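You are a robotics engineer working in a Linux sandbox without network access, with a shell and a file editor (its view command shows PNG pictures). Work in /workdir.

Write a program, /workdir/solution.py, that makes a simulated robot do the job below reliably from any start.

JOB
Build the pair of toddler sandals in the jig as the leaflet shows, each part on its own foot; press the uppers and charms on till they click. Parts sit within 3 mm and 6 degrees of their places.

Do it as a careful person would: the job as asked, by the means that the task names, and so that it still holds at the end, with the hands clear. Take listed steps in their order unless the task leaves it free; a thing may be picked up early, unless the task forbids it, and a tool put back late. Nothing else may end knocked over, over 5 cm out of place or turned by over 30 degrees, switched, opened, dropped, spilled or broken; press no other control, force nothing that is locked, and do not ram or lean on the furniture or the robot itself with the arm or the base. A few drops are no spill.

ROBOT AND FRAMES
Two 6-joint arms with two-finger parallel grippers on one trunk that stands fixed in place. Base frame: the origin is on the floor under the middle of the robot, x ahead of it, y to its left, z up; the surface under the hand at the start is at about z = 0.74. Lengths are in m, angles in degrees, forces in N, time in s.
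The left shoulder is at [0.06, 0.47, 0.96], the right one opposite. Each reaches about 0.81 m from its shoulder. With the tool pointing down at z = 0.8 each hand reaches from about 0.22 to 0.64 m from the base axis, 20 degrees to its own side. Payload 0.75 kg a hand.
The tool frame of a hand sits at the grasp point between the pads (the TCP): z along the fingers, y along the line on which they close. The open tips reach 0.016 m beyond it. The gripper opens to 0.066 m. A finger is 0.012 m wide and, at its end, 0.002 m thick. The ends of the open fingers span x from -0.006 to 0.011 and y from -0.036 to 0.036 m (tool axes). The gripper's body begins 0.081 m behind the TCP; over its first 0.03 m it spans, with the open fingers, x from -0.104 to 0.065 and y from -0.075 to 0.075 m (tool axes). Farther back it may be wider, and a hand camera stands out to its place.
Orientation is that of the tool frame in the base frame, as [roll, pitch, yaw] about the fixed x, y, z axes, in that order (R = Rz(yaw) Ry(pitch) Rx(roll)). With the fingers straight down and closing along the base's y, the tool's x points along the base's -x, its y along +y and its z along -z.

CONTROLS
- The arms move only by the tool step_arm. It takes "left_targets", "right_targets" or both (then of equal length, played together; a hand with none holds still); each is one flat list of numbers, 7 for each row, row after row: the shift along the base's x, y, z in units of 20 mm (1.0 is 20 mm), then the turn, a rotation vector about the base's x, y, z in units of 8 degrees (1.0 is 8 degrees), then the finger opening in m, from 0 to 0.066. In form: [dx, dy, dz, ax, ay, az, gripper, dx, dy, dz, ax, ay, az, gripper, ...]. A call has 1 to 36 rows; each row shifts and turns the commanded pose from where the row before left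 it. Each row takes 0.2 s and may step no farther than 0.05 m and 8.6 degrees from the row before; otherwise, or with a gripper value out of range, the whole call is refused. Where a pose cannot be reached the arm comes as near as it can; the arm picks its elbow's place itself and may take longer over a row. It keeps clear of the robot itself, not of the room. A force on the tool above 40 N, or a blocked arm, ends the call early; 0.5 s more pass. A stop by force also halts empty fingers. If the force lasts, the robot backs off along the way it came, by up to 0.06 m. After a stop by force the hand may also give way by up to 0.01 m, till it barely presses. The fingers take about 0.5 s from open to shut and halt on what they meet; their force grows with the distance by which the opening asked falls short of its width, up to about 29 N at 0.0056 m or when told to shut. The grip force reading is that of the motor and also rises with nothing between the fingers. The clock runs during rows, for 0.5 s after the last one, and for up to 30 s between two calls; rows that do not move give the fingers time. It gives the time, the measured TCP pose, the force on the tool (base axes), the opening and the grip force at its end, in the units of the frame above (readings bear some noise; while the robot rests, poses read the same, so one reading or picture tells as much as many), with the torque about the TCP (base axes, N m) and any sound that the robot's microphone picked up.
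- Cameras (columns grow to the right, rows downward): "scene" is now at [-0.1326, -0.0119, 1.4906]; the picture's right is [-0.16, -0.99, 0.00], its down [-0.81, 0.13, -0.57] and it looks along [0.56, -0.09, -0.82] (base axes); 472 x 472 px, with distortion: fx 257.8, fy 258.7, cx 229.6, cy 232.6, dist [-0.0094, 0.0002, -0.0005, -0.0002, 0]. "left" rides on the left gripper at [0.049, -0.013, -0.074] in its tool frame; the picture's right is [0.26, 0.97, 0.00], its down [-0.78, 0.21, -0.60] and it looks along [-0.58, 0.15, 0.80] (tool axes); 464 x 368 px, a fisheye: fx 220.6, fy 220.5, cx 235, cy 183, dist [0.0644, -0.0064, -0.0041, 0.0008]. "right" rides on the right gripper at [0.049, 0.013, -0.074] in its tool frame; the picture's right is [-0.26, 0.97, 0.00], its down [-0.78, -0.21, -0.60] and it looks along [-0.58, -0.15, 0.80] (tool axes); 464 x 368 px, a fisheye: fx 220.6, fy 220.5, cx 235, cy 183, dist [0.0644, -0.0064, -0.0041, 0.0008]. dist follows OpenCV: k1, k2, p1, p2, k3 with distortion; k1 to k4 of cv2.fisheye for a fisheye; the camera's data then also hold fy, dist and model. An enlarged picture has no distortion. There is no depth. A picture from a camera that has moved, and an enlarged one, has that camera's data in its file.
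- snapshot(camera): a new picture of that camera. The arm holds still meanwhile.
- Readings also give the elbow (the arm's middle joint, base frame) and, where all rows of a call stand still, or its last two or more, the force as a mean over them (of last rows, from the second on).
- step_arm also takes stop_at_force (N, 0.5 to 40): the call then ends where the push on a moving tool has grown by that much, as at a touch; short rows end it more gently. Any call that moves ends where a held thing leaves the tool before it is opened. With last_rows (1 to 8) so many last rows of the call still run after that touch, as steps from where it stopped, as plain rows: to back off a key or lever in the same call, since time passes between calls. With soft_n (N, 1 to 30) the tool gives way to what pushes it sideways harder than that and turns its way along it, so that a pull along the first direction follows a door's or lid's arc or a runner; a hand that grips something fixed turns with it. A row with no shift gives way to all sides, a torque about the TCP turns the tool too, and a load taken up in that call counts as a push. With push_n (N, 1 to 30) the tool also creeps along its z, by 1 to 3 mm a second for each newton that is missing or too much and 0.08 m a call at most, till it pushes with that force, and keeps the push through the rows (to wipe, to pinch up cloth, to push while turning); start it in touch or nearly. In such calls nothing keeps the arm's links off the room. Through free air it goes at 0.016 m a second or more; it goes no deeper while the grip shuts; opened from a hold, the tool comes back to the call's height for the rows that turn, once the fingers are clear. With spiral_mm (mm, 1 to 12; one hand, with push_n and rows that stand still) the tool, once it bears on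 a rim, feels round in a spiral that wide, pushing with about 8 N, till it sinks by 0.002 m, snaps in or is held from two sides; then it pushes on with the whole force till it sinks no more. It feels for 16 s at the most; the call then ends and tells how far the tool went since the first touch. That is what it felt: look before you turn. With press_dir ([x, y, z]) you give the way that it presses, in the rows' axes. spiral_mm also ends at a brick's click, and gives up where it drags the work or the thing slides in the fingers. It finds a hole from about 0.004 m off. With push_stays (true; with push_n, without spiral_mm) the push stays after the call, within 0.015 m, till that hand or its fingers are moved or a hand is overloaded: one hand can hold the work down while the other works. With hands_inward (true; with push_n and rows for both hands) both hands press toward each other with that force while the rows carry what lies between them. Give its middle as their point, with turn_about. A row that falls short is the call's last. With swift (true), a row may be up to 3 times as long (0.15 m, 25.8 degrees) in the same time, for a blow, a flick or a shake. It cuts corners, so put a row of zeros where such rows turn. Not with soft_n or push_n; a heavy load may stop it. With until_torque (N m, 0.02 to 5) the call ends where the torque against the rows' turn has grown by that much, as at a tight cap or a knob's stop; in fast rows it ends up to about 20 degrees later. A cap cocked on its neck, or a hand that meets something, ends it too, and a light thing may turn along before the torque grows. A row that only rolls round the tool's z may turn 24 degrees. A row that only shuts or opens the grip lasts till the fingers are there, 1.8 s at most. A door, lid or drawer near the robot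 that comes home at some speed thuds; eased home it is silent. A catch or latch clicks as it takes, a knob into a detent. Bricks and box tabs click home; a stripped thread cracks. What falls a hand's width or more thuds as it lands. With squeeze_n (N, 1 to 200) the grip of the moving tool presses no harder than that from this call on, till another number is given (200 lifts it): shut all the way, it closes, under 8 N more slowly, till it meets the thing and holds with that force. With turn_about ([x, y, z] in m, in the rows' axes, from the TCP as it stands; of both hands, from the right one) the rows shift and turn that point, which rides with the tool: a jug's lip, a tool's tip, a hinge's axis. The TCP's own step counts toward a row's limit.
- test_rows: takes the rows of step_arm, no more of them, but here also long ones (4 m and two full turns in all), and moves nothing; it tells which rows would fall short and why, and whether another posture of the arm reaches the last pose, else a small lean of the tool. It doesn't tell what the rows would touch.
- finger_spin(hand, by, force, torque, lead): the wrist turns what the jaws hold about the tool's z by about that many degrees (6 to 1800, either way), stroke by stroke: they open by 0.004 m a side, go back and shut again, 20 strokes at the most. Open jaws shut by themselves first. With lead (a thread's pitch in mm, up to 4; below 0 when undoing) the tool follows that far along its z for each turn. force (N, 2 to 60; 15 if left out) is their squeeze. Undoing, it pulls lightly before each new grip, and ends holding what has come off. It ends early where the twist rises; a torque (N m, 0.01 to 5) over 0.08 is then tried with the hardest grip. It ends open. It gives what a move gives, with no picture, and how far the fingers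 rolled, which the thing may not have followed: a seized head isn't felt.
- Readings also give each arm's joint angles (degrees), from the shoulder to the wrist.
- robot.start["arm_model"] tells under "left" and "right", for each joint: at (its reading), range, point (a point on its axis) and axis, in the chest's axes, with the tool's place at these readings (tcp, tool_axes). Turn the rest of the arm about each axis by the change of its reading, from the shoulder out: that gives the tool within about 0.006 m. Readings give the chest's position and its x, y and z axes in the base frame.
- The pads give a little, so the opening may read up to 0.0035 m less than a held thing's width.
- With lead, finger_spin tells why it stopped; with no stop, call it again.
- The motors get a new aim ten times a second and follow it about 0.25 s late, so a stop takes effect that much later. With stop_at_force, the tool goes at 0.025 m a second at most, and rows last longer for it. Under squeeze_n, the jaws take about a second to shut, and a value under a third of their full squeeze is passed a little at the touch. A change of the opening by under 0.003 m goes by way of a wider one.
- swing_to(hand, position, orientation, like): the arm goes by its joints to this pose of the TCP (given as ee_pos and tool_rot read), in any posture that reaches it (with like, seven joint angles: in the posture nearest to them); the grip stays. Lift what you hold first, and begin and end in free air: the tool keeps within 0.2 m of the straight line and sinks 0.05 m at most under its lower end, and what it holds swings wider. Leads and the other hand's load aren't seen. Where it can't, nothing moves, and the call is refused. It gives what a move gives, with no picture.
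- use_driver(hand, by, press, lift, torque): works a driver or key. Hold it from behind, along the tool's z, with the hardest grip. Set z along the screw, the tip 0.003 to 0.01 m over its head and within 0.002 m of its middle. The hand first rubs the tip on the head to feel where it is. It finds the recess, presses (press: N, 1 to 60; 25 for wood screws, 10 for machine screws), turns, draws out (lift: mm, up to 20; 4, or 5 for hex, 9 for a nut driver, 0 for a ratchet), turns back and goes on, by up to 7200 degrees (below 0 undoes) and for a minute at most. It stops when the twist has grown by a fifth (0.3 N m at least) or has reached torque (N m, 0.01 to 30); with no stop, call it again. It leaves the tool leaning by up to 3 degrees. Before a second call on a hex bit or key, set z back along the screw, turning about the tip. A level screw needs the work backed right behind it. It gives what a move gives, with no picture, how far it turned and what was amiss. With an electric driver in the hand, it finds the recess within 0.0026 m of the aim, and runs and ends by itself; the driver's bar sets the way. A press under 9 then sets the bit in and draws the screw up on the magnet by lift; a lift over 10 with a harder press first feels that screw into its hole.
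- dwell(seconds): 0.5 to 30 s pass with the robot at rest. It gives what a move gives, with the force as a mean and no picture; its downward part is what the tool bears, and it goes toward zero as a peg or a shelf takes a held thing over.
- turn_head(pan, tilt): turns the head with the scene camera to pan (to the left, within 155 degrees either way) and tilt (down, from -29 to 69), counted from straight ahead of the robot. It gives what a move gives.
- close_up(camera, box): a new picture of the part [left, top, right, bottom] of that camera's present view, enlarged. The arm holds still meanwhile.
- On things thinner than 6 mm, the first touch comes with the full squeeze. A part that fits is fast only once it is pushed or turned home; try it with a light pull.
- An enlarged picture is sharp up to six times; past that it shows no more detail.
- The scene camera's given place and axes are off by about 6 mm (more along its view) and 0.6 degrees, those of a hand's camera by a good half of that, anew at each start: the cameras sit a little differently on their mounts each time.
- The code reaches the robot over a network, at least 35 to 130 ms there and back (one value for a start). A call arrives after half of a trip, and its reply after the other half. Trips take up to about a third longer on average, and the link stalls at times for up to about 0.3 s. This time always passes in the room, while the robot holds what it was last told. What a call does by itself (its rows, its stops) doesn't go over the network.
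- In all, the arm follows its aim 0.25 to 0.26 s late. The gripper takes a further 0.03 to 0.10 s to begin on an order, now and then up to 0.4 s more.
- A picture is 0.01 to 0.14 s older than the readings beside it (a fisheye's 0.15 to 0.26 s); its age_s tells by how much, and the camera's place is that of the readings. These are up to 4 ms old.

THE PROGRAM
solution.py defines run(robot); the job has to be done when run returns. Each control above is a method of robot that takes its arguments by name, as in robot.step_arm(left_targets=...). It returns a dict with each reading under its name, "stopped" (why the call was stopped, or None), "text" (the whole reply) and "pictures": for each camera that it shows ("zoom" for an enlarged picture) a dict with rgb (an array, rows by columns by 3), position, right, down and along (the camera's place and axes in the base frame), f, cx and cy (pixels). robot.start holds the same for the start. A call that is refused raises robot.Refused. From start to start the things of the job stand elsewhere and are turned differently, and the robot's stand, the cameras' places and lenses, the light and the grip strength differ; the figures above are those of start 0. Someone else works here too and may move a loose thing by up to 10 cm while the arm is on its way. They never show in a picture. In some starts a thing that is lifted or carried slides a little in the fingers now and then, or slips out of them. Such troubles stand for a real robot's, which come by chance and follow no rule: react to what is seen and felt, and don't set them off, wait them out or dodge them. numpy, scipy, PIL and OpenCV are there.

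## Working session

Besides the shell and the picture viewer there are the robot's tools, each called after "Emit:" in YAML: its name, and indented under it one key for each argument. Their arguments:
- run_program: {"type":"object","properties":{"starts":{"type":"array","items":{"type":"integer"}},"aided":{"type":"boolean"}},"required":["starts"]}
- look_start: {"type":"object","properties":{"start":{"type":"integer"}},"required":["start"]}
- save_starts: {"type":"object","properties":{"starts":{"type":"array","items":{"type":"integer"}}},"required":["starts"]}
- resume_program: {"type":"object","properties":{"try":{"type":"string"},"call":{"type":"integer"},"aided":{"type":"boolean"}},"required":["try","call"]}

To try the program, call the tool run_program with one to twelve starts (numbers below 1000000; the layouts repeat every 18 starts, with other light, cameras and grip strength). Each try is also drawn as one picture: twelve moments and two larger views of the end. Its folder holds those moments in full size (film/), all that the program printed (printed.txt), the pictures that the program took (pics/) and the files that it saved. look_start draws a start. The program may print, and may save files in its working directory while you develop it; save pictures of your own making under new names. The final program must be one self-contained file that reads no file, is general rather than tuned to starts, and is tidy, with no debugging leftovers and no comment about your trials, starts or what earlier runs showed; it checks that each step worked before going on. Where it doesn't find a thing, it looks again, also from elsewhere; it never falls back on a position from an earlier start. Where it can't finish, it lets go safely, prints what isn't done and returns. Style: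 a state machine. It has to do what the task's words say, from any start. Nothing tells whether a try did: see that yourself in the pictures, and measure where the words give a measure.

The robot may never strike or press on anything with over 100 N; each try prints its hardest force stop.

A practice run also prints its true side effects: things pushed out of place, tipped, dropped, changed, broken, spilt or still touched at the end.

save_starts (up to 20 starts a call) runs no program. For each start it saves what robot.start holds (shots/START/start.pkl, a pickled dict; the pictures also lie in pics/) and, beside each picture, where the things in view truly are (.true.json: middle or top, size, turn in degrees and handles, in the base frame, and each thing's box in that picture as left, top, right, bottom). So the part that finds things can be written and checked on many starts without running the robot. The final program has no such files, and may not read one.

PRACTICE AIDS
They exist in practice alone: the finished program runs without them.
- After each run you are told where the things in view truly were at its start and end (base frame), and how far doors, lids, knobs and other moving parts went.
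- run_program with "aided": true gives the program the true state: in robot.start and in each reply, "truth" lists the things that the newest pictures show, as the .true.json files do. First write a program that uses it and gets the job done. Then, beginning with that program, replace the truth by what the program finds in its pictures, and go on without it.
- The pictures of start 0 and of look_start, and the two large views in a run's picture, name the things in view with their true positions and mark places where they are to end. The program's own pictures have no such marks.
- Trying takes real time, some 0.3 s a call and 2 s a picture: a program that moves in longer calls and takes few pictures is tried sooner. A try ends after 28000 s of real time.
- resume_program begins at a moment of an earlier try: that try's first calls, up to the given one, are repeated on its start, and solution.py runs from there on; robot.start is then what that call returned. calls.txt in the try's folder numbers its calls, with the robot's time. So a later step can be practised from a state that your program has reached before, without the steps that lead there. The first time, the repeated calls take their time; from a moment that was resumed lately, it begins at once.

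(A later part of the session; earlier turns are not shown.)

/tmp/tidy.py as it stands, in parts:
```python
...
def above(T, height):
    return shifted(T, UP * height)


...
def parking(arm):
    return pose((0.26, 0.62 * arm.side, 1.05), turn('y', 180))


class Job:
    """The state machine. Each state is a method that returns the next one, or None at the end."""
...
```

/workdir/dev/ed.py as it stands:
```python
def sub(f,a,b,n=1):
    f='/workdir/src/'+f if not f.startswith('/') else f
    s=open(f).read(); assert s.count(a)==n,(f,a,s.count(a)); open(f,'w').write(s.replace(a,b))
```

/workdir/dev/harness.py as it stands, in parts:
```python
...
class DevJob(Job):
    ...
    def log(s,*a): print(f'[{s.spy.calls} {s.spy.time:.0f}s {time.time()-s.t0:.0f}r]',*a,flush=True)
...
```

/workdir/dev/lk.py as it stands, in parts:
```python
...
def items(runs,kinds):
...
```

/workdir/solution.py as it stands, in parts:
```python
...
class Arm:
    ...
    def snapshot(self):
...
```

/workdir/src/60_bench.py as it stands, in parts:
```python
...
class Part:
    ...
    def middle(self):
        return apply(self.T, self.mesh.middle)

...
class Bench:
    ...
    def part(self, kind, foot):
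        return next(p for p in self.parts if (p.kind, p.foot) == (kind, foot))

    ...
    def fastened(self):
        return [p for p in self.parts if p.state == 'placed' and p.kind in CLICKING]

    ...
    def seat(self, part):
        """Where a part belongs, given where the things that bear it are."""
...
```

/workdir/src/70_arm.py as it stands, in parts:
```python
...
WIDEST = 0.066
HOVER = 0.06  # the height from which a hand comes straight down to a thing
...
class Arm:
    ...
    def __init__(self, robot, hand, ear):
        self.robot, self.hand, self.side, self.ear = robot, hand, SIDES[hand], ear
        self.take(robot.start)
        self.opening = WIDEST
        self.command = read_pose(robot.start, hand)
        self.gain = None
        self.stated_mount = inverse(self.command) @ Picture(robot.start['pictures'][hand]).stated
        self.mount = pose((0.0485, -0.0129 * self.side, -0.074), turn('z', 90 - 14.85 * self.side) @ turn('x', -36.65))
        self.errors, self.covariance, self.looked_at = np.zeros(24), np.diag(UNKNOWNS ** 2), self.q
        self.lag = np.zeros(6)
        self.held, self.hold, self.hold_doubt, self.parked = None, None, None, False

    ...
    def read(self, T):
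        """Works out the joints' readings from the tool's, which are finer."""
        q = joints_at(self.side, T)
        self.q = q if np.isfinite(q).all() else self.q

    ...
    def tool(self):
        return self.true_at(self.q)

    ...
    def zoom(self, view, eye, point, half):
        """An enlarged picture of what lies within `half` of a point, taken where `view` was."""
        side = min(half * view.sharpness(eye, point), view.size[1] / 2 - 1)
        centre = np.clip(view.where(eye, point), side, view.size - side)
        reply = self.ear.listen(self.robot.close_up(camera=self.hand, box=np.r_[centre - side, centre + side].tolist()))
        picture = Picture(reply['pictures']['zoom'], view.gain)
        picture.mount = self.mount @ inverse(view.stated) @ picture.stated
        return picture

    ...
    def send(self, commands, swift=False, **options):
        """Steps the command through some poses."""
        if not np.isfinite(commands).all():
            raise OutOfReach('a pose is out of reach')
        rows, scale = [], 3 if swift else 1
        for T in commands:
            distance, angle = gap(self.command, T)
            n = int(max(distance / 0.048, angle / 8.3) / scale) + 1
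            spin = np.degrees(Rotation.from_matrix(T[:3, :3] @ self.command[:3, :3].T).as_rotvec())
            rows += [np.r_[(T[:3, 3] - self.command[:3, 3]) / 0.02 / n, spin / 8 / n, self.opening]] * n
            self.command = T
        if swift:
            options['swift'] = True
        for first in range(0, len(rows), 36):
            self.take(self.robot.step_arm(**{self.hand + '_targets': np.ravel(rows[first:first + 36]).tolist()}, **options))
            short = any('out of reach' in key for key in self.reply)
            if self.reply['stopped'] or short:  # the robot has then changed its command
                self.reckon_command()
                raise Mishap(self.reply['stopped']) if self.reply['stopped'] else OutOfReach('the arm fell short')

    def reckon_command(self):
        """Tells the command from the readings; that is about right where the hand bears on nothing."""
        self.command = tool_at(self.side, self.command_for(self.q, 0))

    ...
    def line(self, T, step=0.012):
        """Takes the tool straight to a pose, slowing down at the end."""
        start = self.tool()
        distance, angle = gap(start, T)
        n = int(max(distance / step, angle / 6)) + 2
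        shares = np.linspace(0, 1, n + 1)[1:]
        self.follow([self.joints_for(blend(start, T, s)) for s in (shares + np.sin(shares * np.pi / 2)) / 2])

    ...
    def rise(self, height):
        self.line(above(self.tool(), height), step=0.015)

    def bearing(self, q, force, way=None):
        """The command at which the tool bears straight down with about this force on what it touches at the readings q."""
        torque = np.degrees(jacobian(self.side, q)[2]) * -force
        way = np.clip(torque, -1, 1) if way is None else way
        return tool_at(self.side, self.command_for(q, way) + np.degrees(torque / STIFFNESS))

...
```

Emit:
resume_program:
  try: "041_start127"
  call: 803
  aided: true

```text
start 127: the program ran to its end; ended at 1698 s after 48 calls; force stops 0; side effects: none; picture: runs/042_start127/film.png
truly, at the start (base frame, m): left outsole middle [0.54, 0.175, 0.755], turned -90.0 degrees; left midsole middle [0.582, -0.308, 0.744], turned -109.0 degrees; left footbed middle [0.705, 0.406, 0.744], turned -160.0 degrees; heel cushion middle [0.432, 0.253, 0.744], turned 126.0 degrees; ball cushion middle [0.418, 0.143, 0.744], turned 52.0 degrees; right outsole middle [0.569, -0.432, 0.755], turned 95.0 degrees; right midsole middle [0.612, 0.269, 0.744], turned -88.0 degrees; right footbed middle [0.525, -0.181, 0.744], turned -96.0 degrees; heel cushion middle [0.332, -0.329, 0.744], turned -171.0 degrees; ball cushion middle [0.356, -0.154, 0.744], turned -59.0 degrees; left toe cap middle [0.389, -0.269, 0.757], turned -93.0 degrees; clover charm middle [0.359, -0.425, 0.744], turned 4.0 degrees; left instep strap middle [0.3, 0.097, 0.762], turned -126.0 degrees; star charm middle [0.45, 0.448, 0.744],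 turned -146.0 degrees; left heel cup middle [0.35, -0.063, 0.76], turned -38.0 degrees; right toe cap middle [0.392, 0.341, 0.757], turned 50.0 degrees
truly, at the end (base frame, m): left outsole middle [0.509, 0.046, 0.765], turned -91.0 degrees; left midsole middle [0.509, 0.045, 0.762], turned -91.0 degrees; left footbed middle [0.508, 0.046, 0.77], turned -91.0 degrees; heel cushion middle [0.458, 0.046, 0.762], turned -91.0 degrees; ball cushion middle [0.537, -0.069, 0.765], turned 86.0 degrees; right outsole middle [0.509, -0.067, 0.768], turned -93.0 degrees; right midsole middle [0.508, -0.067, 0.765], turned -93.0 degrees; right footbed middle [0.509, -0.066, 0.773], turned -93.0 degrees; ball cushion middle [0.538, 0.045, 0.762], turned -91.0 degrees; left toe cap middle [0.569, 0.044, 0.791], turned -91.0 degrees; left instep strap middle [0.515, 0.046, 0.797], turned -91.0 degrees; star charm middle [0.515, 0.047, 0.819], turned 53.0 degrees; left heel cup middle [0.455, 0.047, 0.794], turned -91.0 degrees; right toe cap middle [0.568, -0.066, 0.795], turned -93.0 degrees; flower charm middle [0.559, -0.063, 0.811], turned -152.0 degrees; right instep strap middle [0.515, -0.063, 0.8], turned -93.0 degrees
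not done: a part that popped may not have clicked again
RESTORE /workdir/runs/041_start127/replay/states/0063.pkl 1.8955565028544759
time: 1583.0
left_ee_pos: [0.2723, 0.6147, 1.0492]
left_tool_rot: [-177.3, -0.7, 179.1]
left_wrist_force: [0.3, 0.5, 1.1]
l
```

```bash
cd /workdir && cp dev/final_v4.py solution.py; d=$(ls -d runs/* | tail -1); echo $d; cut -c1-260 $d/log.txt | head -170; tail -3 /tmp/replay127.log | cut -c1-200
```

```text
runs/042_start127
RESTORE /workdir/runs/041_start127/replay/states/0063.pkl 1.8955565028544759
time: 1583.0
left_ee_pos: [0.2723, 0.6147, 1.0492]
left_tool_rot: [-177.3, -0.7, 179.1]
left_wrist_force: [0.3, 0.5, 1.1]
left_mean force: [-0.07, 0.37, 0.02]
left_wrist_torque: [-0.02, -0.03, 0.07]
left_width: 0.0659
left_grasp_force: 0.0
left_joint angles: [-35.6, -17.8, 0.0, 110.7, 1.7, 89.3, -36.6]
left_elbow: [0.0309, 0.4489, 1.264]
right_ee_pos: [0.5054, -0.0641, 0.8297]
right_tool_rot: [179.3, -42.4, 21.6]
right_wrist_force: [-0.7, -2.0, 1.3]
right_mean force: [-1.15, -1.27, 0.21]
right_wrist_torque: [0.03, 0.02, 0.03]
right_width: 0.0302
right_grasp_force: 0.1
right_joint angles: [48.3, 39.6, 0.0, 86.3, -51.8, 23.6, -110.2]
right_elbow: [0.2179, -0.293, 1.1529]
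right hand out of reach, approached as far as the arm can: row 1 (row 1: the arm can't take that pose from this posture; short by 0.0 m and 4.0 degrees)
right joints allow a turn about the tool's z of: [280.0, -60.0]
chest position: [0.0002, -0.0001, 0.9599]
chest axes: [[1.0, 0.0, 0.0], [0.0, 1.0, 0.0], [0.0, 0.0, 1.0]]
head pan, tilt: [-0.1, 52.0]
[63 1583s 0r] before recover [ 0.5  -0.07  0.83] [-0.7 -2.   1.3]
NEW KEYS {'heard': 'snap'}
   [64] TEXT heard: snap
[64 1585s 3r]    sent [488.12 -82.3  843.8 ] [ 1.   1.1 -2.6]
[65 1590s 8r]    sent [ 266.49 -620.9  1061.74] [ 2.7 -1.9  1.7]
[66 1591s 8r] recovered inspect (np.float64(0.004208325082500061), np.float64(1.005401241054309))
[68 1596s 11r]    sent [463.08 -72.47 871.95] [-3.5 -1.1 -0.4]
[70 1596s 22r] look#4 right blur 3.6 d [ 0.88 -0.3   1.55 -0.   -0.52 -0.18] Ljig:0.80/312 Louts:0.22/72 Lfoot:0.75/60 Rfoot:0.98/196 Ltoe :0.94/31 Rtoe :0.85/272 Lheel:0.84/68 Rheel:0.84/96 Lstra:0.42/36 Rstra:0.75/660 Rflow:1.00/46
      focus 0.91/47 moved [ 0.83  1.4   0.09  2.34 -5.8   0.8 ] 
[70 1596s 22r] INSPECT right heart placed [ 0.83  1.4   0.09  2.34 -5.8   0.8 ] 0.91 True 11
      sandal R 0.95 40 aside 0.8 proud 1.6 yaw -0.1
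[70 1596s 23r] CHOOSE right strap [('right', 22, 0.7, [0.51, -0.07], 58), ('right', 22, 0.4, [0.51, -0.07], 58)]
[71 1608s 28r]    sent [503.17 -68.31 854.97] [ 0.4 -0.1  0.3]
[72 1608s 33r] look#5 right blur 3.8 d [-0.14  0.34  0.1  -0.2  -0.18  0.03] Ljig:0.82/214 Louts:0.69/48 Lfoot:0.94/34 Rfoot:0.94/49 Ltoe :0.95/86 Rtoe :0.97/152 Rheel:0.68/93 Lstra:0.64/36 Lclov:0.96/24 Lstar:0.54/24 Rflow:0.94/35 Rhear:0.86/28
      focus 0.71/147 moved [ 0.13 -0.29  1.27 -0.4   0.06  0.02] 
[73 1614s 36r]    sent [502.31 -67.73 815.43] [2.6 2.  0.5]
[74 1614s 40r] look#6 right blur 1.2 d [ 0.23  0.03  0.42 -0.05 -0.04  0.04] Ljig:0.79/208 Louts:0.64/22 Lfoot:0.97/33 Rfoot:0.98/53 Ltoe :0.95/103 Rtoe :0.94/196 Rheel:0.53/130 Lstra:0.62/76 Lclov:0.93/28 Lstar:0.63/30 Rflow:0.96/47 Rhear:0.89/46
      focus 0.86/200 moved [ 0.31  0.25  0.3   0.21 -0.17 -0.08] 
[75 1618s 43r]    sent [501.39 -69.15 813.25] [-0.5 -1.7 -0.5]
[76 1620s 44r]    sent [502.99 -69.05 815.84] [ 1.  -0.1 -0.3]
      settle [1.58 0.67]
[77 1622s 46r]    sent [503.49 -67.63 797.15] [1.7 1.8 0.8]
[78 1624s 47r]    sent [501.96 -69.94 793.12] [-2.1 -2.   1.1]
      settle [2.56 1.25]
[78 1624s 47r] at grasp -0.3 [-0.66  0.99  0.02 -0.34 -0.2   0.16] [-2.1 -2.   1.1]
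[79 1626s 51r]    sent [501.76 -68.42 793.81] [-0.1  0.6 -0.1]
[79 1626s 51r] gripped 0.0591 0.0581 33.2
[80 1627s 53r]    sent [501.78 -68.33 793.4 ] [0.8 1.6 7. ]
[80 1627s 53r] press 5 [-0.11  1.46  1.88] [0.8 1.6 7. ] 0.0591 True 9
[81 1628s 57r]    sent [501.69 -68.14 793.1 ] [-1.2 -0.9 11.2]
[81 1628s 57r] press 10 [-0.2   1.65  1.58] [-1.2 -0.9 11.2] 0.0591 True 9
[82 1629s 61r]    sent [501.52 -68.07 792.9 ] [ 2.4  3.8 18.2]
[82 1629s 61r] press 16 [-0.37  1.72  1.37] [ 2.4  3.8 18.2] 0.0591 True 9
[83 1630s 64r]    sent [501.63 -67.98 792.69] [ 1.7  2.4 25.6]
[83 1630s 64r] press 22 [-0.26  1.81  1.17] [ 1.7  2.4 25.6] 0.0591 True 9
[84 1632s 69r]    sent [501.44 -68.2  792.99] [-1.9 -2.8  8.6]
[85 1634s 75r]    sent [501.08 -68.96 795.02] [-1.2 -1.5  0.2]
[86 1636s 77r]    sent [500.5  -69.67 852.61] [ 0.6  0.9 -0.3]
[88 1636s 88r] look#7 right blur 1.1 d [ 0.23 -0.45  0.12  0.04 -0.11  0.01] Ljig:0.76/406 Louts:0.85/89 Lfoot:0.91/67 Rfoot:0.96/178 Ltoe :0.93/91 Rtoe :0.90/483 Rheel:0.48/255 Lstra:0.77/53 Lclov:0.96/25 Lstar:0.74/27 Rflow:0.98/123 Rhear:0.90/100
      focus 0.81/489 moved [-0.   -0.49  1.35 -0.29  0.01  0.22] 
[88 1636s 88r] INSPECT right strap placed [-0.   -0.49  1.35 -0.29  0.01  0.22] 0.81 True 9
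      sandal R 0.98 43 aside 1.0 proud 1.3 yaw -0.1
[88 1636s 89r] CHOOSE right heart [('right', 22, 0.9, [0.51, -0.07], 19), ('right', 22, 0.9, [0.51, -0.07], 19)]
[89 1650s 95r]    sent [506.9  -73.87 893.65] [0.5 0.5 0. ]
[91 1650s 103r] look#8 right blur 3.2 d [-0.99  0.38 -0.13  0.21  0.41 -0.03] Ljig:0.76/241 Louts:0.00/38 Lfoot:0.77/62 Rfoot:0.95/233 Ltoe :0.80/45 Rtoe :0.88/91 Lheel:0.78/88 Rheel:0.40/121 Lstra:0.80/44 Rstra:0.78/651 Rflow:1.00/24
      focus 0.89/161 moved [ 0.44  0.13  0.43  0.14 -0.16  0.35] 
[92 1657s 106r]    sent [506.35 -75.73 843.68] [-0.6 -0.8 -0.8]
[94 1657s 116r] look#9 right blur 1.3 d [ 0.32  0.28  0.29  0.11 -0.11 -0.  ] Ljig:0.74/279 Louts:0.69/54 Rmids:0.62/13 Lfoot:0.93/60 Rfoot:0.95/147 Ltoe :0.95/21 Rtoe :0.79/154 Lheel:0.80/82 Rheel:0.43/117 Lstra:0.66/29 Rstra:0.80/785 Rflow:0.91/33
      focus 0.84/167 moved [ 0.22  0.15  0.11 -0.41 -1.56  0.26] 
[95 1664s 120r]    sent [507.43 -73.01 846.62] [ 0.9  1.6 -0.3]
      settle [1.19]
[96 1666s 121r]    sent [506.64 -73.61 831.25] [ 4.6  2.6 -1.2]
[97 1668s 123r]    sent [508.34 -73.31 833.11] [ 4.6  2.9 -0.1]
      settle [1.28 1.04]
[97 1668s 123r] at grasp 0.1 [ 0.56  0.83  0.09 -0.29  0.04 -0.06] [ 4.6  2.9 -0.1]
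[98 1669s 126r]    sent [507.85 -73.22 833.01] [2.1 2.8 0.2]
[98 1669s 126r] gripped 0.0176 0.0187 32.6
[99 1670s 130r]    sent [507.95 -73.41 833.  ] [5.3 3.5 8.7]
[99 1670s 130r] press 5 [0.36 0.48 0.58] [5.3 3.5 8.7] 0.0176 True 9
[100 1672s 135r]    sent [507.95 -73.4  832.88] [ 3.6  2.6 12.8]
[100 1672s 135r] press 10 [0.36 0.49 0.46] [ 3.6  2.6 12.8] 0.0176 True 9
[101 1673s 140r]    sent [507.85 -73.5  832.78] [ 0.8 -0.1 15.6]
[101 1673s 140r] press 16 [0.26 0.39 0.36] [ 0.8 -0.1 15.6] 0.0176 True 9
[102 1674s 145r]    sent [507.65 -73.4  830.67] [ 4.1  3.  22.8]
[102 1674s 145r] press 22 [ 0.06  0.49 -1.74] [ 4.1  3.  22.8] 0.0176 True 9
[103 1675s 148r]    sent [507.55 -73.5  830.87] [ 0.4 -0.1 12.2]
time: 1677.0
left_ee_pos: [0.2587, 0.6195, 1.0455]
left_tool_rot: [-179.4, -0.7, 179.9]
left_wrist_force: [0.9, 0.3, 1.0]
left_mean force: [0.35, 0.16, 0.17]
left_wrist_torque: [-0.01, -0.01, 0.01]
left_width: 0.0659
left_grasp_force: 0.1
left_joint angles: [-37.0, -20.2, 0.0, 113.4, 0.1, 87.8, -37.1]
left_elbow: [0.0219, 0.441, 1.2619]
right_ee_pos: [0.5158, -0.0704, 0.8316]
right_tool_rot: [177.4, -20.7, 91.1]
right_wrist_force: [0.8, -0.2, -0.5]
right_mean force: [0.18, -0.2, 0.43]
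right_wrist_torque: [0.06, 0.02, 0.02]
right_width: 0.0287
right_grasp_force: 0.1
right_joint angles: [36.2, 50.3, 0.0, 56.6, 17.8, 59.8, 118.4]
right_elbow: [0.2769, -0.311, 1.1061]
right hand out of reach, approached as far as the arm can: row 1 (row 1: the arm can't take that pose from this posture; short by 0.0 m and 4.0 degrees)
right joints allow a turn about the tool's z of: [50.0, -290.0]
chest position: [0.0002, -0.0001, 0.9599]
chest axes: [[1.0, 0.0, 0.0], [0.0, 1.0, 0.0], [0.0, 0.0, 1.0]]
head pan, tilt: [-0.1, 52.0]
[104 1677s 153r]    sent [507.85 -73.8  831.07] [ 0.8 -0.2 -0.5]
stopped: the arm fell short
[105 1679s 159r]    sent [498.68 -85.16 847.16] [ 1.5  0.  -3. ]
[106 1683s 163r]    sent [ 262.42 -616.67 1064.6 ] [ 2.1 -0.1  1.2]
[108 1688s 167r]    sent [463.26 -72.82 871.19] [-3.8 -2.9 -0.1]
[110 1688s 175r] look#10 right blur 1.8 d [-1.66  0.36 -1.25  0.03  0.4  -0.01] Ljig:0.73/254 Louts:0.33/43 Lfoot:0.94/51 Rfoot:0.53/214 Ltoe :0.93/28 Rtoe :0.83/296 Lheel:0.88/72 Rheel:0.17/94 Lstra:0.38/37 Rstra:0.51/658 Rflow:0.94/63
      focus 0.55/96 moved [-4.6   0.28  0.05  1.74 -1.23 -3.2 ] 
[110 1688s 175r] INSPECT right heart placed [-4.6   0.28  0.05  1.74 -1.23 -3.2 ] 0.55 True 9
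      sandal R 0.76 55 aside 5.5 proud 2.9 yaw -3.5
[111 1698s 181r]    sent [ 261.91 -619.52 1049.15] [ 2.4 -0.4  1. ]
not done: a part that popped may not have clicked again
[60 0s 20r] look#2 right blur 27.1 d [-9.81  1.74 -2.36 -0.06 -1.37  1.39] Ljig:0.91/499 Lball:0.91/23 Rfoot:0.91/117 Lheel:0.64/69
[63 0s 20r] look#3 right blur 4.3 d [ 0.43  0.08  0.57  0.12  0.04 -0.05] Ljig:0.94/488 Lball:0.81/27 Rfoot:0.93/74 Ltoe :0.98/47 Lheel:0.45/11
END dumped
```

```bash
cd /workdir && python3 - <<'E'
exec(open('/workdir/dev/ed.py').read())
sub('70_arm.py','''        self.gain = None
        self.stated_mount''','''        self.adrift = False  # the robot's command may differ from that one
        self.gain = None
        self.stated_mount''')
sub('70_arm.py','''.tolist()))
        self.command = T
''','''.tolist()))
        self.command, self.adrift = T, False
''')
sub('70_arm.py','''            options['swift'] = True
''','''            options['swift'] = True
        moving = np.abs(rows)[:, :6].max() > 1e-6  # rows that only work the fingers may fall short under a load, and do no harm
''')
sub('70_arm.py','''            if self.reply['stopped'] or short:  # the robot has then changed its command
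''','''            self.adrift |= short
            if self.reply['stopped'] or short and moving:  # the robot has then changed its command
''')
sub('70_arm.py','''        self.line(above(self.tool(), height), step=0.015)
''','''        self.line(above(self.tool(), height), step=0.015)
        if self.adrift:
            self.swing(self.command)
''')
E
python3 dev/tidy.py /workdir/dev/final_v5.py; diff dev/final_v4.py dev/final_v5.py; grep -n "\.rise(" dev/final_v5.py | grep -v "rise(HOVER)"; grep -n "def riding_pose" -A32 src/60_bench.py
cat > /tmp/res127.py <<'E'
LIMIT=9e9
def BEGIN(job,start):
    b=job.bench; l,r=job.arms
    for p in b.parts: p.T,p.state,p.examined,p.fallen,p.askew=b.seat(p),'placed',True,False,False; p.last_seen=p.middle()
    b.blocked=[]
    for a in job.arms: a.reckon_command(); a.lag=np.zeros(6)
    l.parked,l.opening=True,WIDEST; r.opening=r.width; r.parked=False
    job.arm,job.part,job.leg,job.unchecked=r,b.part('heart','R'),None,True
    job.ear.holding,job.ear.clicked=len(b.fastened())-1,True
    job.log('begin',r.tool()[:3,3]*1000,r.force)
    send,swing=r.send,r.swing
    def spy_send(*a,**k):
        try: send(*a,**k)
        finally: job.log('   sent',r.tool()[:3,3]*1000,r.force,r.width,'adrift',r.adrift,[v for k,v in r.reply.items() if 'out of reach' in k])
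    def spy_swing(T): swing(T); job.log('   swung',r.tool()[:3,3]*1000)
    r.send,r.swing=spy_send,spy_swing
    r.command,r.adrift=r.bearing(r.q,12),True
    r.rise(HOVER); job.log('holding',job.ear.holding,len(b.fastened()))
    l.swing(parking(l))
    queue=[b.part('heart','R')]
    def choose():
        if not queue:
            job.ear.holding=len(b.fastened())
            job.choose=lambda:job.finish; job.search=job.choose
            r.command=above(r.command,0.04)
            return job.finish
        job.ear.holding=len(b.fastened())-1
        job.come_undone=lambda p=queue.pop(0):p
        return Job.choose(job)
    job.choose=choose
    return job.inspect
DevJob.log_look=None
_run=run
def run(robot):
    global RESTORE
    RESTORE=sorted(glob.glob('/workdir/runs/041_start127/replay/states/*.pkl'))[-1]
    _run(robot)
E
sed -i 's/r.command=above(r.command,0.04)/r.command=above(r.command,-0.04)/' /tmp/res127.py
(cat dev/final_v5.py; echo; cat dev/harness.py; echo; cat /tmp/res127.py) > solution.py; python3 -c "compile(open('/workdir/solution.py').read(),'s','exec')"
```

```text
unused ['_']
unused local search {'pixels'}
lines 2791 longest 153 over 130: 26 prints 2
1415a1416
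>         self.adrift = False  # the robot's command may differ from that one
1518c1519
<         self.command = T
---
>         self.command, self.adrift = T, False
1532a1534
>         moving = np.abs(rows)[:, :6].max() > 1e-6  # rows that only work the fingers may fall short under a load, and do no harm
1536c1538,1539
<             if self.reply['stopped'] or short:  # the robot has then changed its command
---
>             self.adrift |= short
>             if self.reply['stopped'] or short and moving:  # the robot has then changed its command
1594a1598,1599
>         if self.adrift:
>             self.swing(self.command)
2488:            arm.rise(HOVER - height)
132:    def riding_pose(self, picture, eye, fingers, foot):
133-        """The pose of a sandal that a picture shows riding on the jig's pins; otherwise None."""
134-        soles = self.sandal(foot, SOLES)
135-        mesh, seat = soles_mesh(tuple(p.kind for p in soles), foot), self.seat(soles[0])
136-        others = [Body(p.mesh, p.T, mute=p is not self.jig) for p in self.known()
137-                  if p not in soles and np.linalg.norm(p.middle() - seat[:3, 3]) < 0.15]
138-        body = Body(mesh, seat, flat_doubt(seat, 5, 4, 3, 2))
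139-        fit([picture], eye, spread(1, 1, 0.3, 0.3), [body, fingers, *others], (16, 10, 6, 4, 2.5), spacing=5)
140-        underside = mesh.vertices[mesh.vertices[:, 2] < MM]
141-        shift = apply(body.T, underside) - apply(seat, underside)
142-        aside, proud = np.linalg.norm(shift[:, :2], axis=1).max(), shift[:, 2].max()
143-        print('      sandal', foot, round(body.support, 2), body.seen, 'aside', round(aside / MM, 1), 'proud', round(proud / MM, 1), 'yaw', round(yaw_of(inverse(seat) @ body.T), 1))  #LOG
144-        return body.T if body.support > 0.8 and proud < 0.011 and aside + proud > 0.0075 else None
145-
146-    def overview(self, pan, tilt):
147-        """Turns the head and finds the table and the leaflet."""
148-        self.robot.turn_head(pan=pan, tilt=tilt)
149-        self.view = Picture(self.robot.snapshot(camera='scene')['pictures']['scene'])
150-        self.eye, self.view.mount = self.view.stated, np.eye(4)
151-        self.table, self.leaflet = find_furniture(self.view, self.eye)
152-
153-    def zoom(self, point, half):
154-        """An enlarged picture of what lies within `half` of a point."""
155-        side = half * self.view.sharpness(self.eye, point)
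156-        centre = np.clip(self.view.where(self.eye, point), side, self.view.size - side)
157-        reply = self.robot.close_up(camera='scene', box=np.r_[centre - side, centre + side].tolist())
158-        picture = Picture(reply['pictures']['zoom'], self.view.gain)
159-        picture.mount = inverse(self.view.stated) @ picture.stated
160-        return picture
161-
162-    def on_table(self, picture, eye):
163-        """The pixels that show the table's top or what lies on it, without the leaflet."""
164-        pixels = np.mgrid[:picture.size[1], :picture.size[0]][::-1].transpose(1, 2, 0)
```

Emit:
resume_program:
  try: "041_start127"
  call: 803
  aided: true

```text
start 127: the program ran to its end; ended at 1649 s after 28 calls; force stops 0; side effects: none; picture: runs/043_start127/film.png
truly, at the start (base frame, m): left outsole middle [0.54, 0.175, 0.755], turned -90.0 degrees; left midsole middle [0.582, -0.308, 0.744], turned -109.0 degrees; left footbed middle [0.705, 0.406, 0.744], turned -160.0 degrees; heel cushion middle [0.432, 0.253, 0.744], turned 126.0 degrees; ball cushion middle [0.418, 0.143, 0.744], turned 52.0 degrees; right outsole middle [0.569, -0.432, 0.755], turned 95.0 degrees; right midsole middle [0.612, 0.269, 0.744], turned -88.0 degrees; right footbed middle [0.525, -0.181, 0.744], turned -96.0 degrees; heel cushion middle [0.332, -0.329, 0.744], turned -171.0 degrees; ball cushion middle [0.356, -0.154, 0.744], turned -59.0 degrees; left toe cap middle [0.389, -0.269, 0.757], turned -93.0 degrees; clover charm middle [0.359, -0.425, 0.744], turned 4.0 degrees; left instep strap middle [0.3, 0.097, 0.762], turned -126.0 degrees; star charm middle [0.45, 0.448, 0.744], turned -146.0 degrees; left heel cup middle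 [0.35, -0.063, 0.76], turned -38.0 degrees; right toe cap middle [0.392, 0.341, 0.757], turned 50.0 degrees
truly, at the end (base frame, m): left outsole middle [0.509, 0.046, 0.765], turned -91.0 degrees; left midsole middle [0.509, 0.045, 0.762], turned -91.0 degrees; left footbed middle [0.508, 0.046, 0.77], turned -91.0 degrees; right outsole middle [0.509, -0.067, 0.765], turned -90.0 degrees; right midsole middle [0.509, -0.066, 0.762], turned -90.0 degrees; right footbed middle [0.51, -0.067, 0.77], turned -90.0 degrees; left toe cap middle [0.569, 0.044, 0.791], turned -91.0 degrees; left instep strap middle [0.515, 0.046, 0.797], turned -91.0 degrees; star charm middle [0.515, 0.047, 0.819], turned 53.0 degrees; left heel cup middle [0.455, 0.047, 0.794], turned -91.0 degrees; right toe cap middle [0.569, -0.067, 0.791], turned -90.0 degrees; right instep strap middle [0.515, -0.067, 0.797], turned -90.0 degrees; heart charm middle [0.515, -0.068, 0.819], turned -91.0 degrees; right heel cup middle [0.455, -0.067, 0.794], turned -90.0 degrees; charm pack middle [0.36, 0.815, 0.749], turned -6.0 degrees; crepe brush middle [0.485, 0.82, 0.75], turned 2.0 degrees
both sandals are built
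```

```bash
cd /workdir && cp dev/final_v5.py solution.py; d=$(ls -d runs/* | tail -1); echo $d; cut -c1-260 $d/log.txt | head -120
```

```text
runs/043_start127
RESTORE /workdir/runs/041_start127/replay/states/0063.pkl 1.8955565028544759
[63 1583s 0r] begin [500.65 -71.92 828.33] [-0.7 -2.   1.3]
NEW KEYS {'heard': 'snap'}
   [64] TEXT heard: snap
[64 1586s 3r]    sent [501.33 -71.2  886.74] [ 2.4  2.2 -0.6] 0.0302 adrift True []
[65 1587s 4r]    swung [500.3 -73.5 891.8]
[65 1587s 4r] holding 10 10
[69 1603s 30r]    sent [507.09 -74.21 894.3 ] [-3.6 -3.5 -0.7] 0.0291 adrift False []
[72 1612s 47r]    sent [506.78 -75.77 845.79] [-3.8 -3.   0.7] 0.0291 adrift False []
[75 1619s 59r]    sent [506.67 -74.07 845.66] [-3.9 -2.   0.1] 0.0291 adrift False []
[76 1621s 61r]    sent [507.28 -73.55 833.85] [ 0.8  0.3 -0.7] 0.0291 adrift False []
[77 1622s 65r]    sent [506.88 -73.46 834.17] [-4.5 -1.8 -0.3] 0.0176 adrift False []
[78 1624s 70r]    sent [507.18 -73.15 833.85] [ 1.1  0.9 10.3] 0.0176 adrift False []
[79 1625s 75r]    sent [507.08 -73.15 833.75] [ 2.9  1.6 12.1] 0.0176 adrift False []
[80 1626s 80r]    sent [507.18 -73.15 833.66] [-2.  -1.5 17.9] 0.0176 adrift False []
[81 1627s 85r]    sent [506.98 -73.55 832.27] [-2.1 -0.5 21.1] 0.0176 adrift False []
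[82 1628s 90r]    sent [506.88 -73.64 832.35] [ 4.1  2.9 14.9] 0.0176 adrift False []
[83 1630s 95r]    sent [506.98 -73.85 832.54] [-0.5 -0.5  0.3] 0.0287 adrift True ["row 1 (row 1: the arm can't take that pose from this posture; short by 0.0 m and 4.0 degrees)"]
[84 1633s 99r]    sent [505.17 -74.5  890.33] [-0.1 -0.8 -0.8] 0.0287 adrift True []
[85 1634s 100r]    swung [507.16 -74.88 899.11]
[88 1644s 118r]    sent [ 262.24 -621.   1088.57] [ 3.4 -1.2  1.4] 0.0657 adrift False []
stopped: the hand has not got where it was sent
[89 1645s 120r]    sent [ 260.42 -619.56 1149.02] [-1.5  1.3 -2.5] 0.0657 adrift False []
[90 1648s 123r]    sent [ 261.6  -623.27 1051.95] [ 0.6 -1.4  1.2] 0.0657 adrift False []
[91 1649s 124r]    swung [ 254.75 -617.22 1046.09]
both sandals are built
```

```bash
cd /workdir && cat > /tmp/smoke.py <<'E'
class _Shim:
    def __init__(s,r):
        s._r=r; s.start=dict(r.start)
        s.start['pictures']={c:r.snapshot(camera=c)['pictures'][c] for c in ('left','right','scene')}
    def __getattr__(s,n): return getattr(s._r,n)
class _Short(Job):
    t0=time.time()
    def choose(s):
        placed=[p.name for p in s.bench.parts if p.state=='placed']
        print(round(time.time()-s.t0),placed,flush=True)
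        return s.finish if len(placed)>=4 or time.time()-s.t0>600 else Job.choose(s)
def run(robot): _Short(_Shim(robot)).run()
E
(cat dev/final_v5.py; echo; cat /tmp/smoke.py) > solution.py; python3 -c "compile(open('/workdir/solution.py').read(),'s','exec')"; grep -n "def search" -A22 src/40_vision.py | grep -n pixels
```

```text
(no output)
```

Emit:
resume_program:
  try: "041_start127"
  call: 1

```text
start 127: the program ran to its end; ended at 322 s after 185 calls; force stops 0; side effects: none; picture: runs/044_start127/film.png
truly, at the start (base frame, m): left outsole middle [0.54, 0.175, 0.755], turned -90.0 degrees; left midsole middle [0.582, -0.308, 0.744], turned -109.0 degrees; left footbed middle [0.705, 0.406, 0.744], turned -160.0 degrees; heel cushion middle [0.432, 0.253, 0.744], turned 126.0 degrees; ball cushion middle [0.418, 0.143, 0.744], turned 52.0 degrees; right outsole middle [0.569, -0.432, 0.755], turned 95.0 degrees; right midsole middle [0.612, 0.269, 0.744], turned -88.0 degrees; right footbed middle [0.525, -0.181, 0.744], turned -96.0 degrees; heel cushion middle [0.332, -0.329, 0.744], turned -171.0 degrees; ball cushion middle [0.356, -0.154, 0.744], turned -59.0 degrees; left toe cap middle [0.389, -0.269, 0.757], turned -93.0 degrees; clover charm middle [0.359, -0.425, 0.744], turned 4.0 degrees; left instep strap middle [0.3, 0.097, 0.762], turned -126.0 degrees; star charm middle [0.45, 0.448, 0.744], turned -146.0 degrees; left heel cup middle [0.35, -0.063, 0.76], turned -38.0 degrees; right toe cap middle [0.392, 0.341, 0.757], turned 50.0 degrees
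truly, at the end (base frame, m): left outsole middle [0.51, 0.046, 0.765], turned -90.0 degrees; left midsole middle [0.51, 0.045, 0.762], turned -90.0 degrees; left footbed middle [0.705, 0.406, 0.744], turned -160.0 degrees; ball cushion middle [0.418, 0.143, 0.744], turned 52.0 degrees; right outsole middle [0.509, -0.066, 0.765], turned -90.0 degrees; right midsole middle [0.509, -0.067, 0.762], turned -90.0 degrees; right footbed middle [0.525, -0.181, 0.744], turned -96.0 degrees; heel cushion middle [0.332, -0.329, 0.744], turned -171.0 degrees; ball cushion middle [0.356, -0.154, 0.744], turned -59.0 degrees; left toe cap middle [0.389, -0.269, 0.757], turned -93.0 degrees; clover charm middle [0.359, -0.425, 0.744], turned 4.0 degrees; left instep strap middle [0.3, 0.097, 0.762], turned -126.0 degrees; left heel cup middle [0.35, -0.063, 0.76], turned -38.0 degrees; right toe cap middle [0.392, 0.341, 0.757], turned 50.0 degrees; right instep strap middle [0.399, -0.531, 0.762], turned 84.0 degrees; right heel cup middle [0.577, 0.387, 0.76], turned -18.0 degrees
105 []
162 ['left outsole']
229 ['left outsole', 'right outsole']
345 ['left outsole', 'right outsole', 'left midsole']
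413 ['left outsole', 'right outsole', 'left midsole']
516 ['left outsole', 'right outsole', 'left midsole', 'right midsole']
not done: left ball cushion, right ball cushion, left heel cushion, right heel cushion, left footbed, right footbed, left toe cap, right toe cap, left heel cup, right heel cup, left strap, right strap, left clover, left star, right flower, right heart
```

```bash
cd /workdir && cp dev/final_v5.py solution.py; d=$(ls -d runs/* | tail -1); echo $d; cut -c1-300 $d/printed.txt; cmp solution.py dev/final_v5.py && python3 -c "
import ast;src=open('/workdir/solution.py').read();ns={};exec(compile(src,'solution.py','exec'),ns);print('loads',callable(ns['run']))"; grep -nE "open\(|pickle|truth|#LOG|workdir|_Shim|start [0-9]" solution.py; tail -5 solution.py
```

```text
runs/044_start127
105 []
162 ['left outsole']
229 ['left outsole', 'right outsole']
345 ['left outsole', 'right outsole', 'left midsole']
413 ['left outsole', 'right outsole', 'left midsole']
516 ['left outsole', 'right outsole', 'left midsole', 'right midsole']
not done: left ball cushion, right ball cushion, left heel cushion, right heel cushion, left footbed, right footbed, left toe cap, right toe cap, left heel cup, right heel cup, left strap, right strap, left clover, left star, right flower, right heart
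loads True
        return None


def run(robot):
    Job(robot).run()
```

```bash
cd /workdir && for d in runs/038_start11[89] runs/039_* runs/041_*; do echo "== $d"; sort $d/printed.txt | uniq -c | cut -c1-200; done; cmp solution.py dev/final_v5.py && echo final in place
```

```text
== runs/038_start118
      1 both sandals are built
      1 stopped: stopped in row 8 (right hand): the held thing left the tool; the commanded pose is now the measured one
== runs/038_start119
      1 both sandals are built
== runs/039_start120
      1 both sandals are built
      1 stopped: stopped in row 9 (left hand): the held thing left the tool; the commanded pose is now the measured one
== runs/039_start121
      1 both sandals are built
== runs/039_start122
      1 not done: right heel cushion, left footbed, right footbed, left toe cap, right toe cap, left heel cup, right heel cup, left strap, right strap, left clover, left star, right flower, right hear
      1 stopped: stopped in row 8 (right hand): the held thing left the tool; the commanded pose is now the measured one
== runs/039_start123
      1 both sandals are built
== runs/041_start124
      1 both sandals are built
== runs/041_start125
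      1 both sandals are built
== runs/041_start126
      1 both sandals are built
      1 stopped: stopped in row 9 (left hand): the held thing left the tool; the commanded pose is now the measured one
      1 stopped: stopped in row 9 (right hand): the held thing left the tool; the commanded pose is now the measured one
== runs/041_start127
      1 both sandals are built
      2 stopped: the arm fell short
     21 stopped: the hand has not got where it was sent
final in place
```

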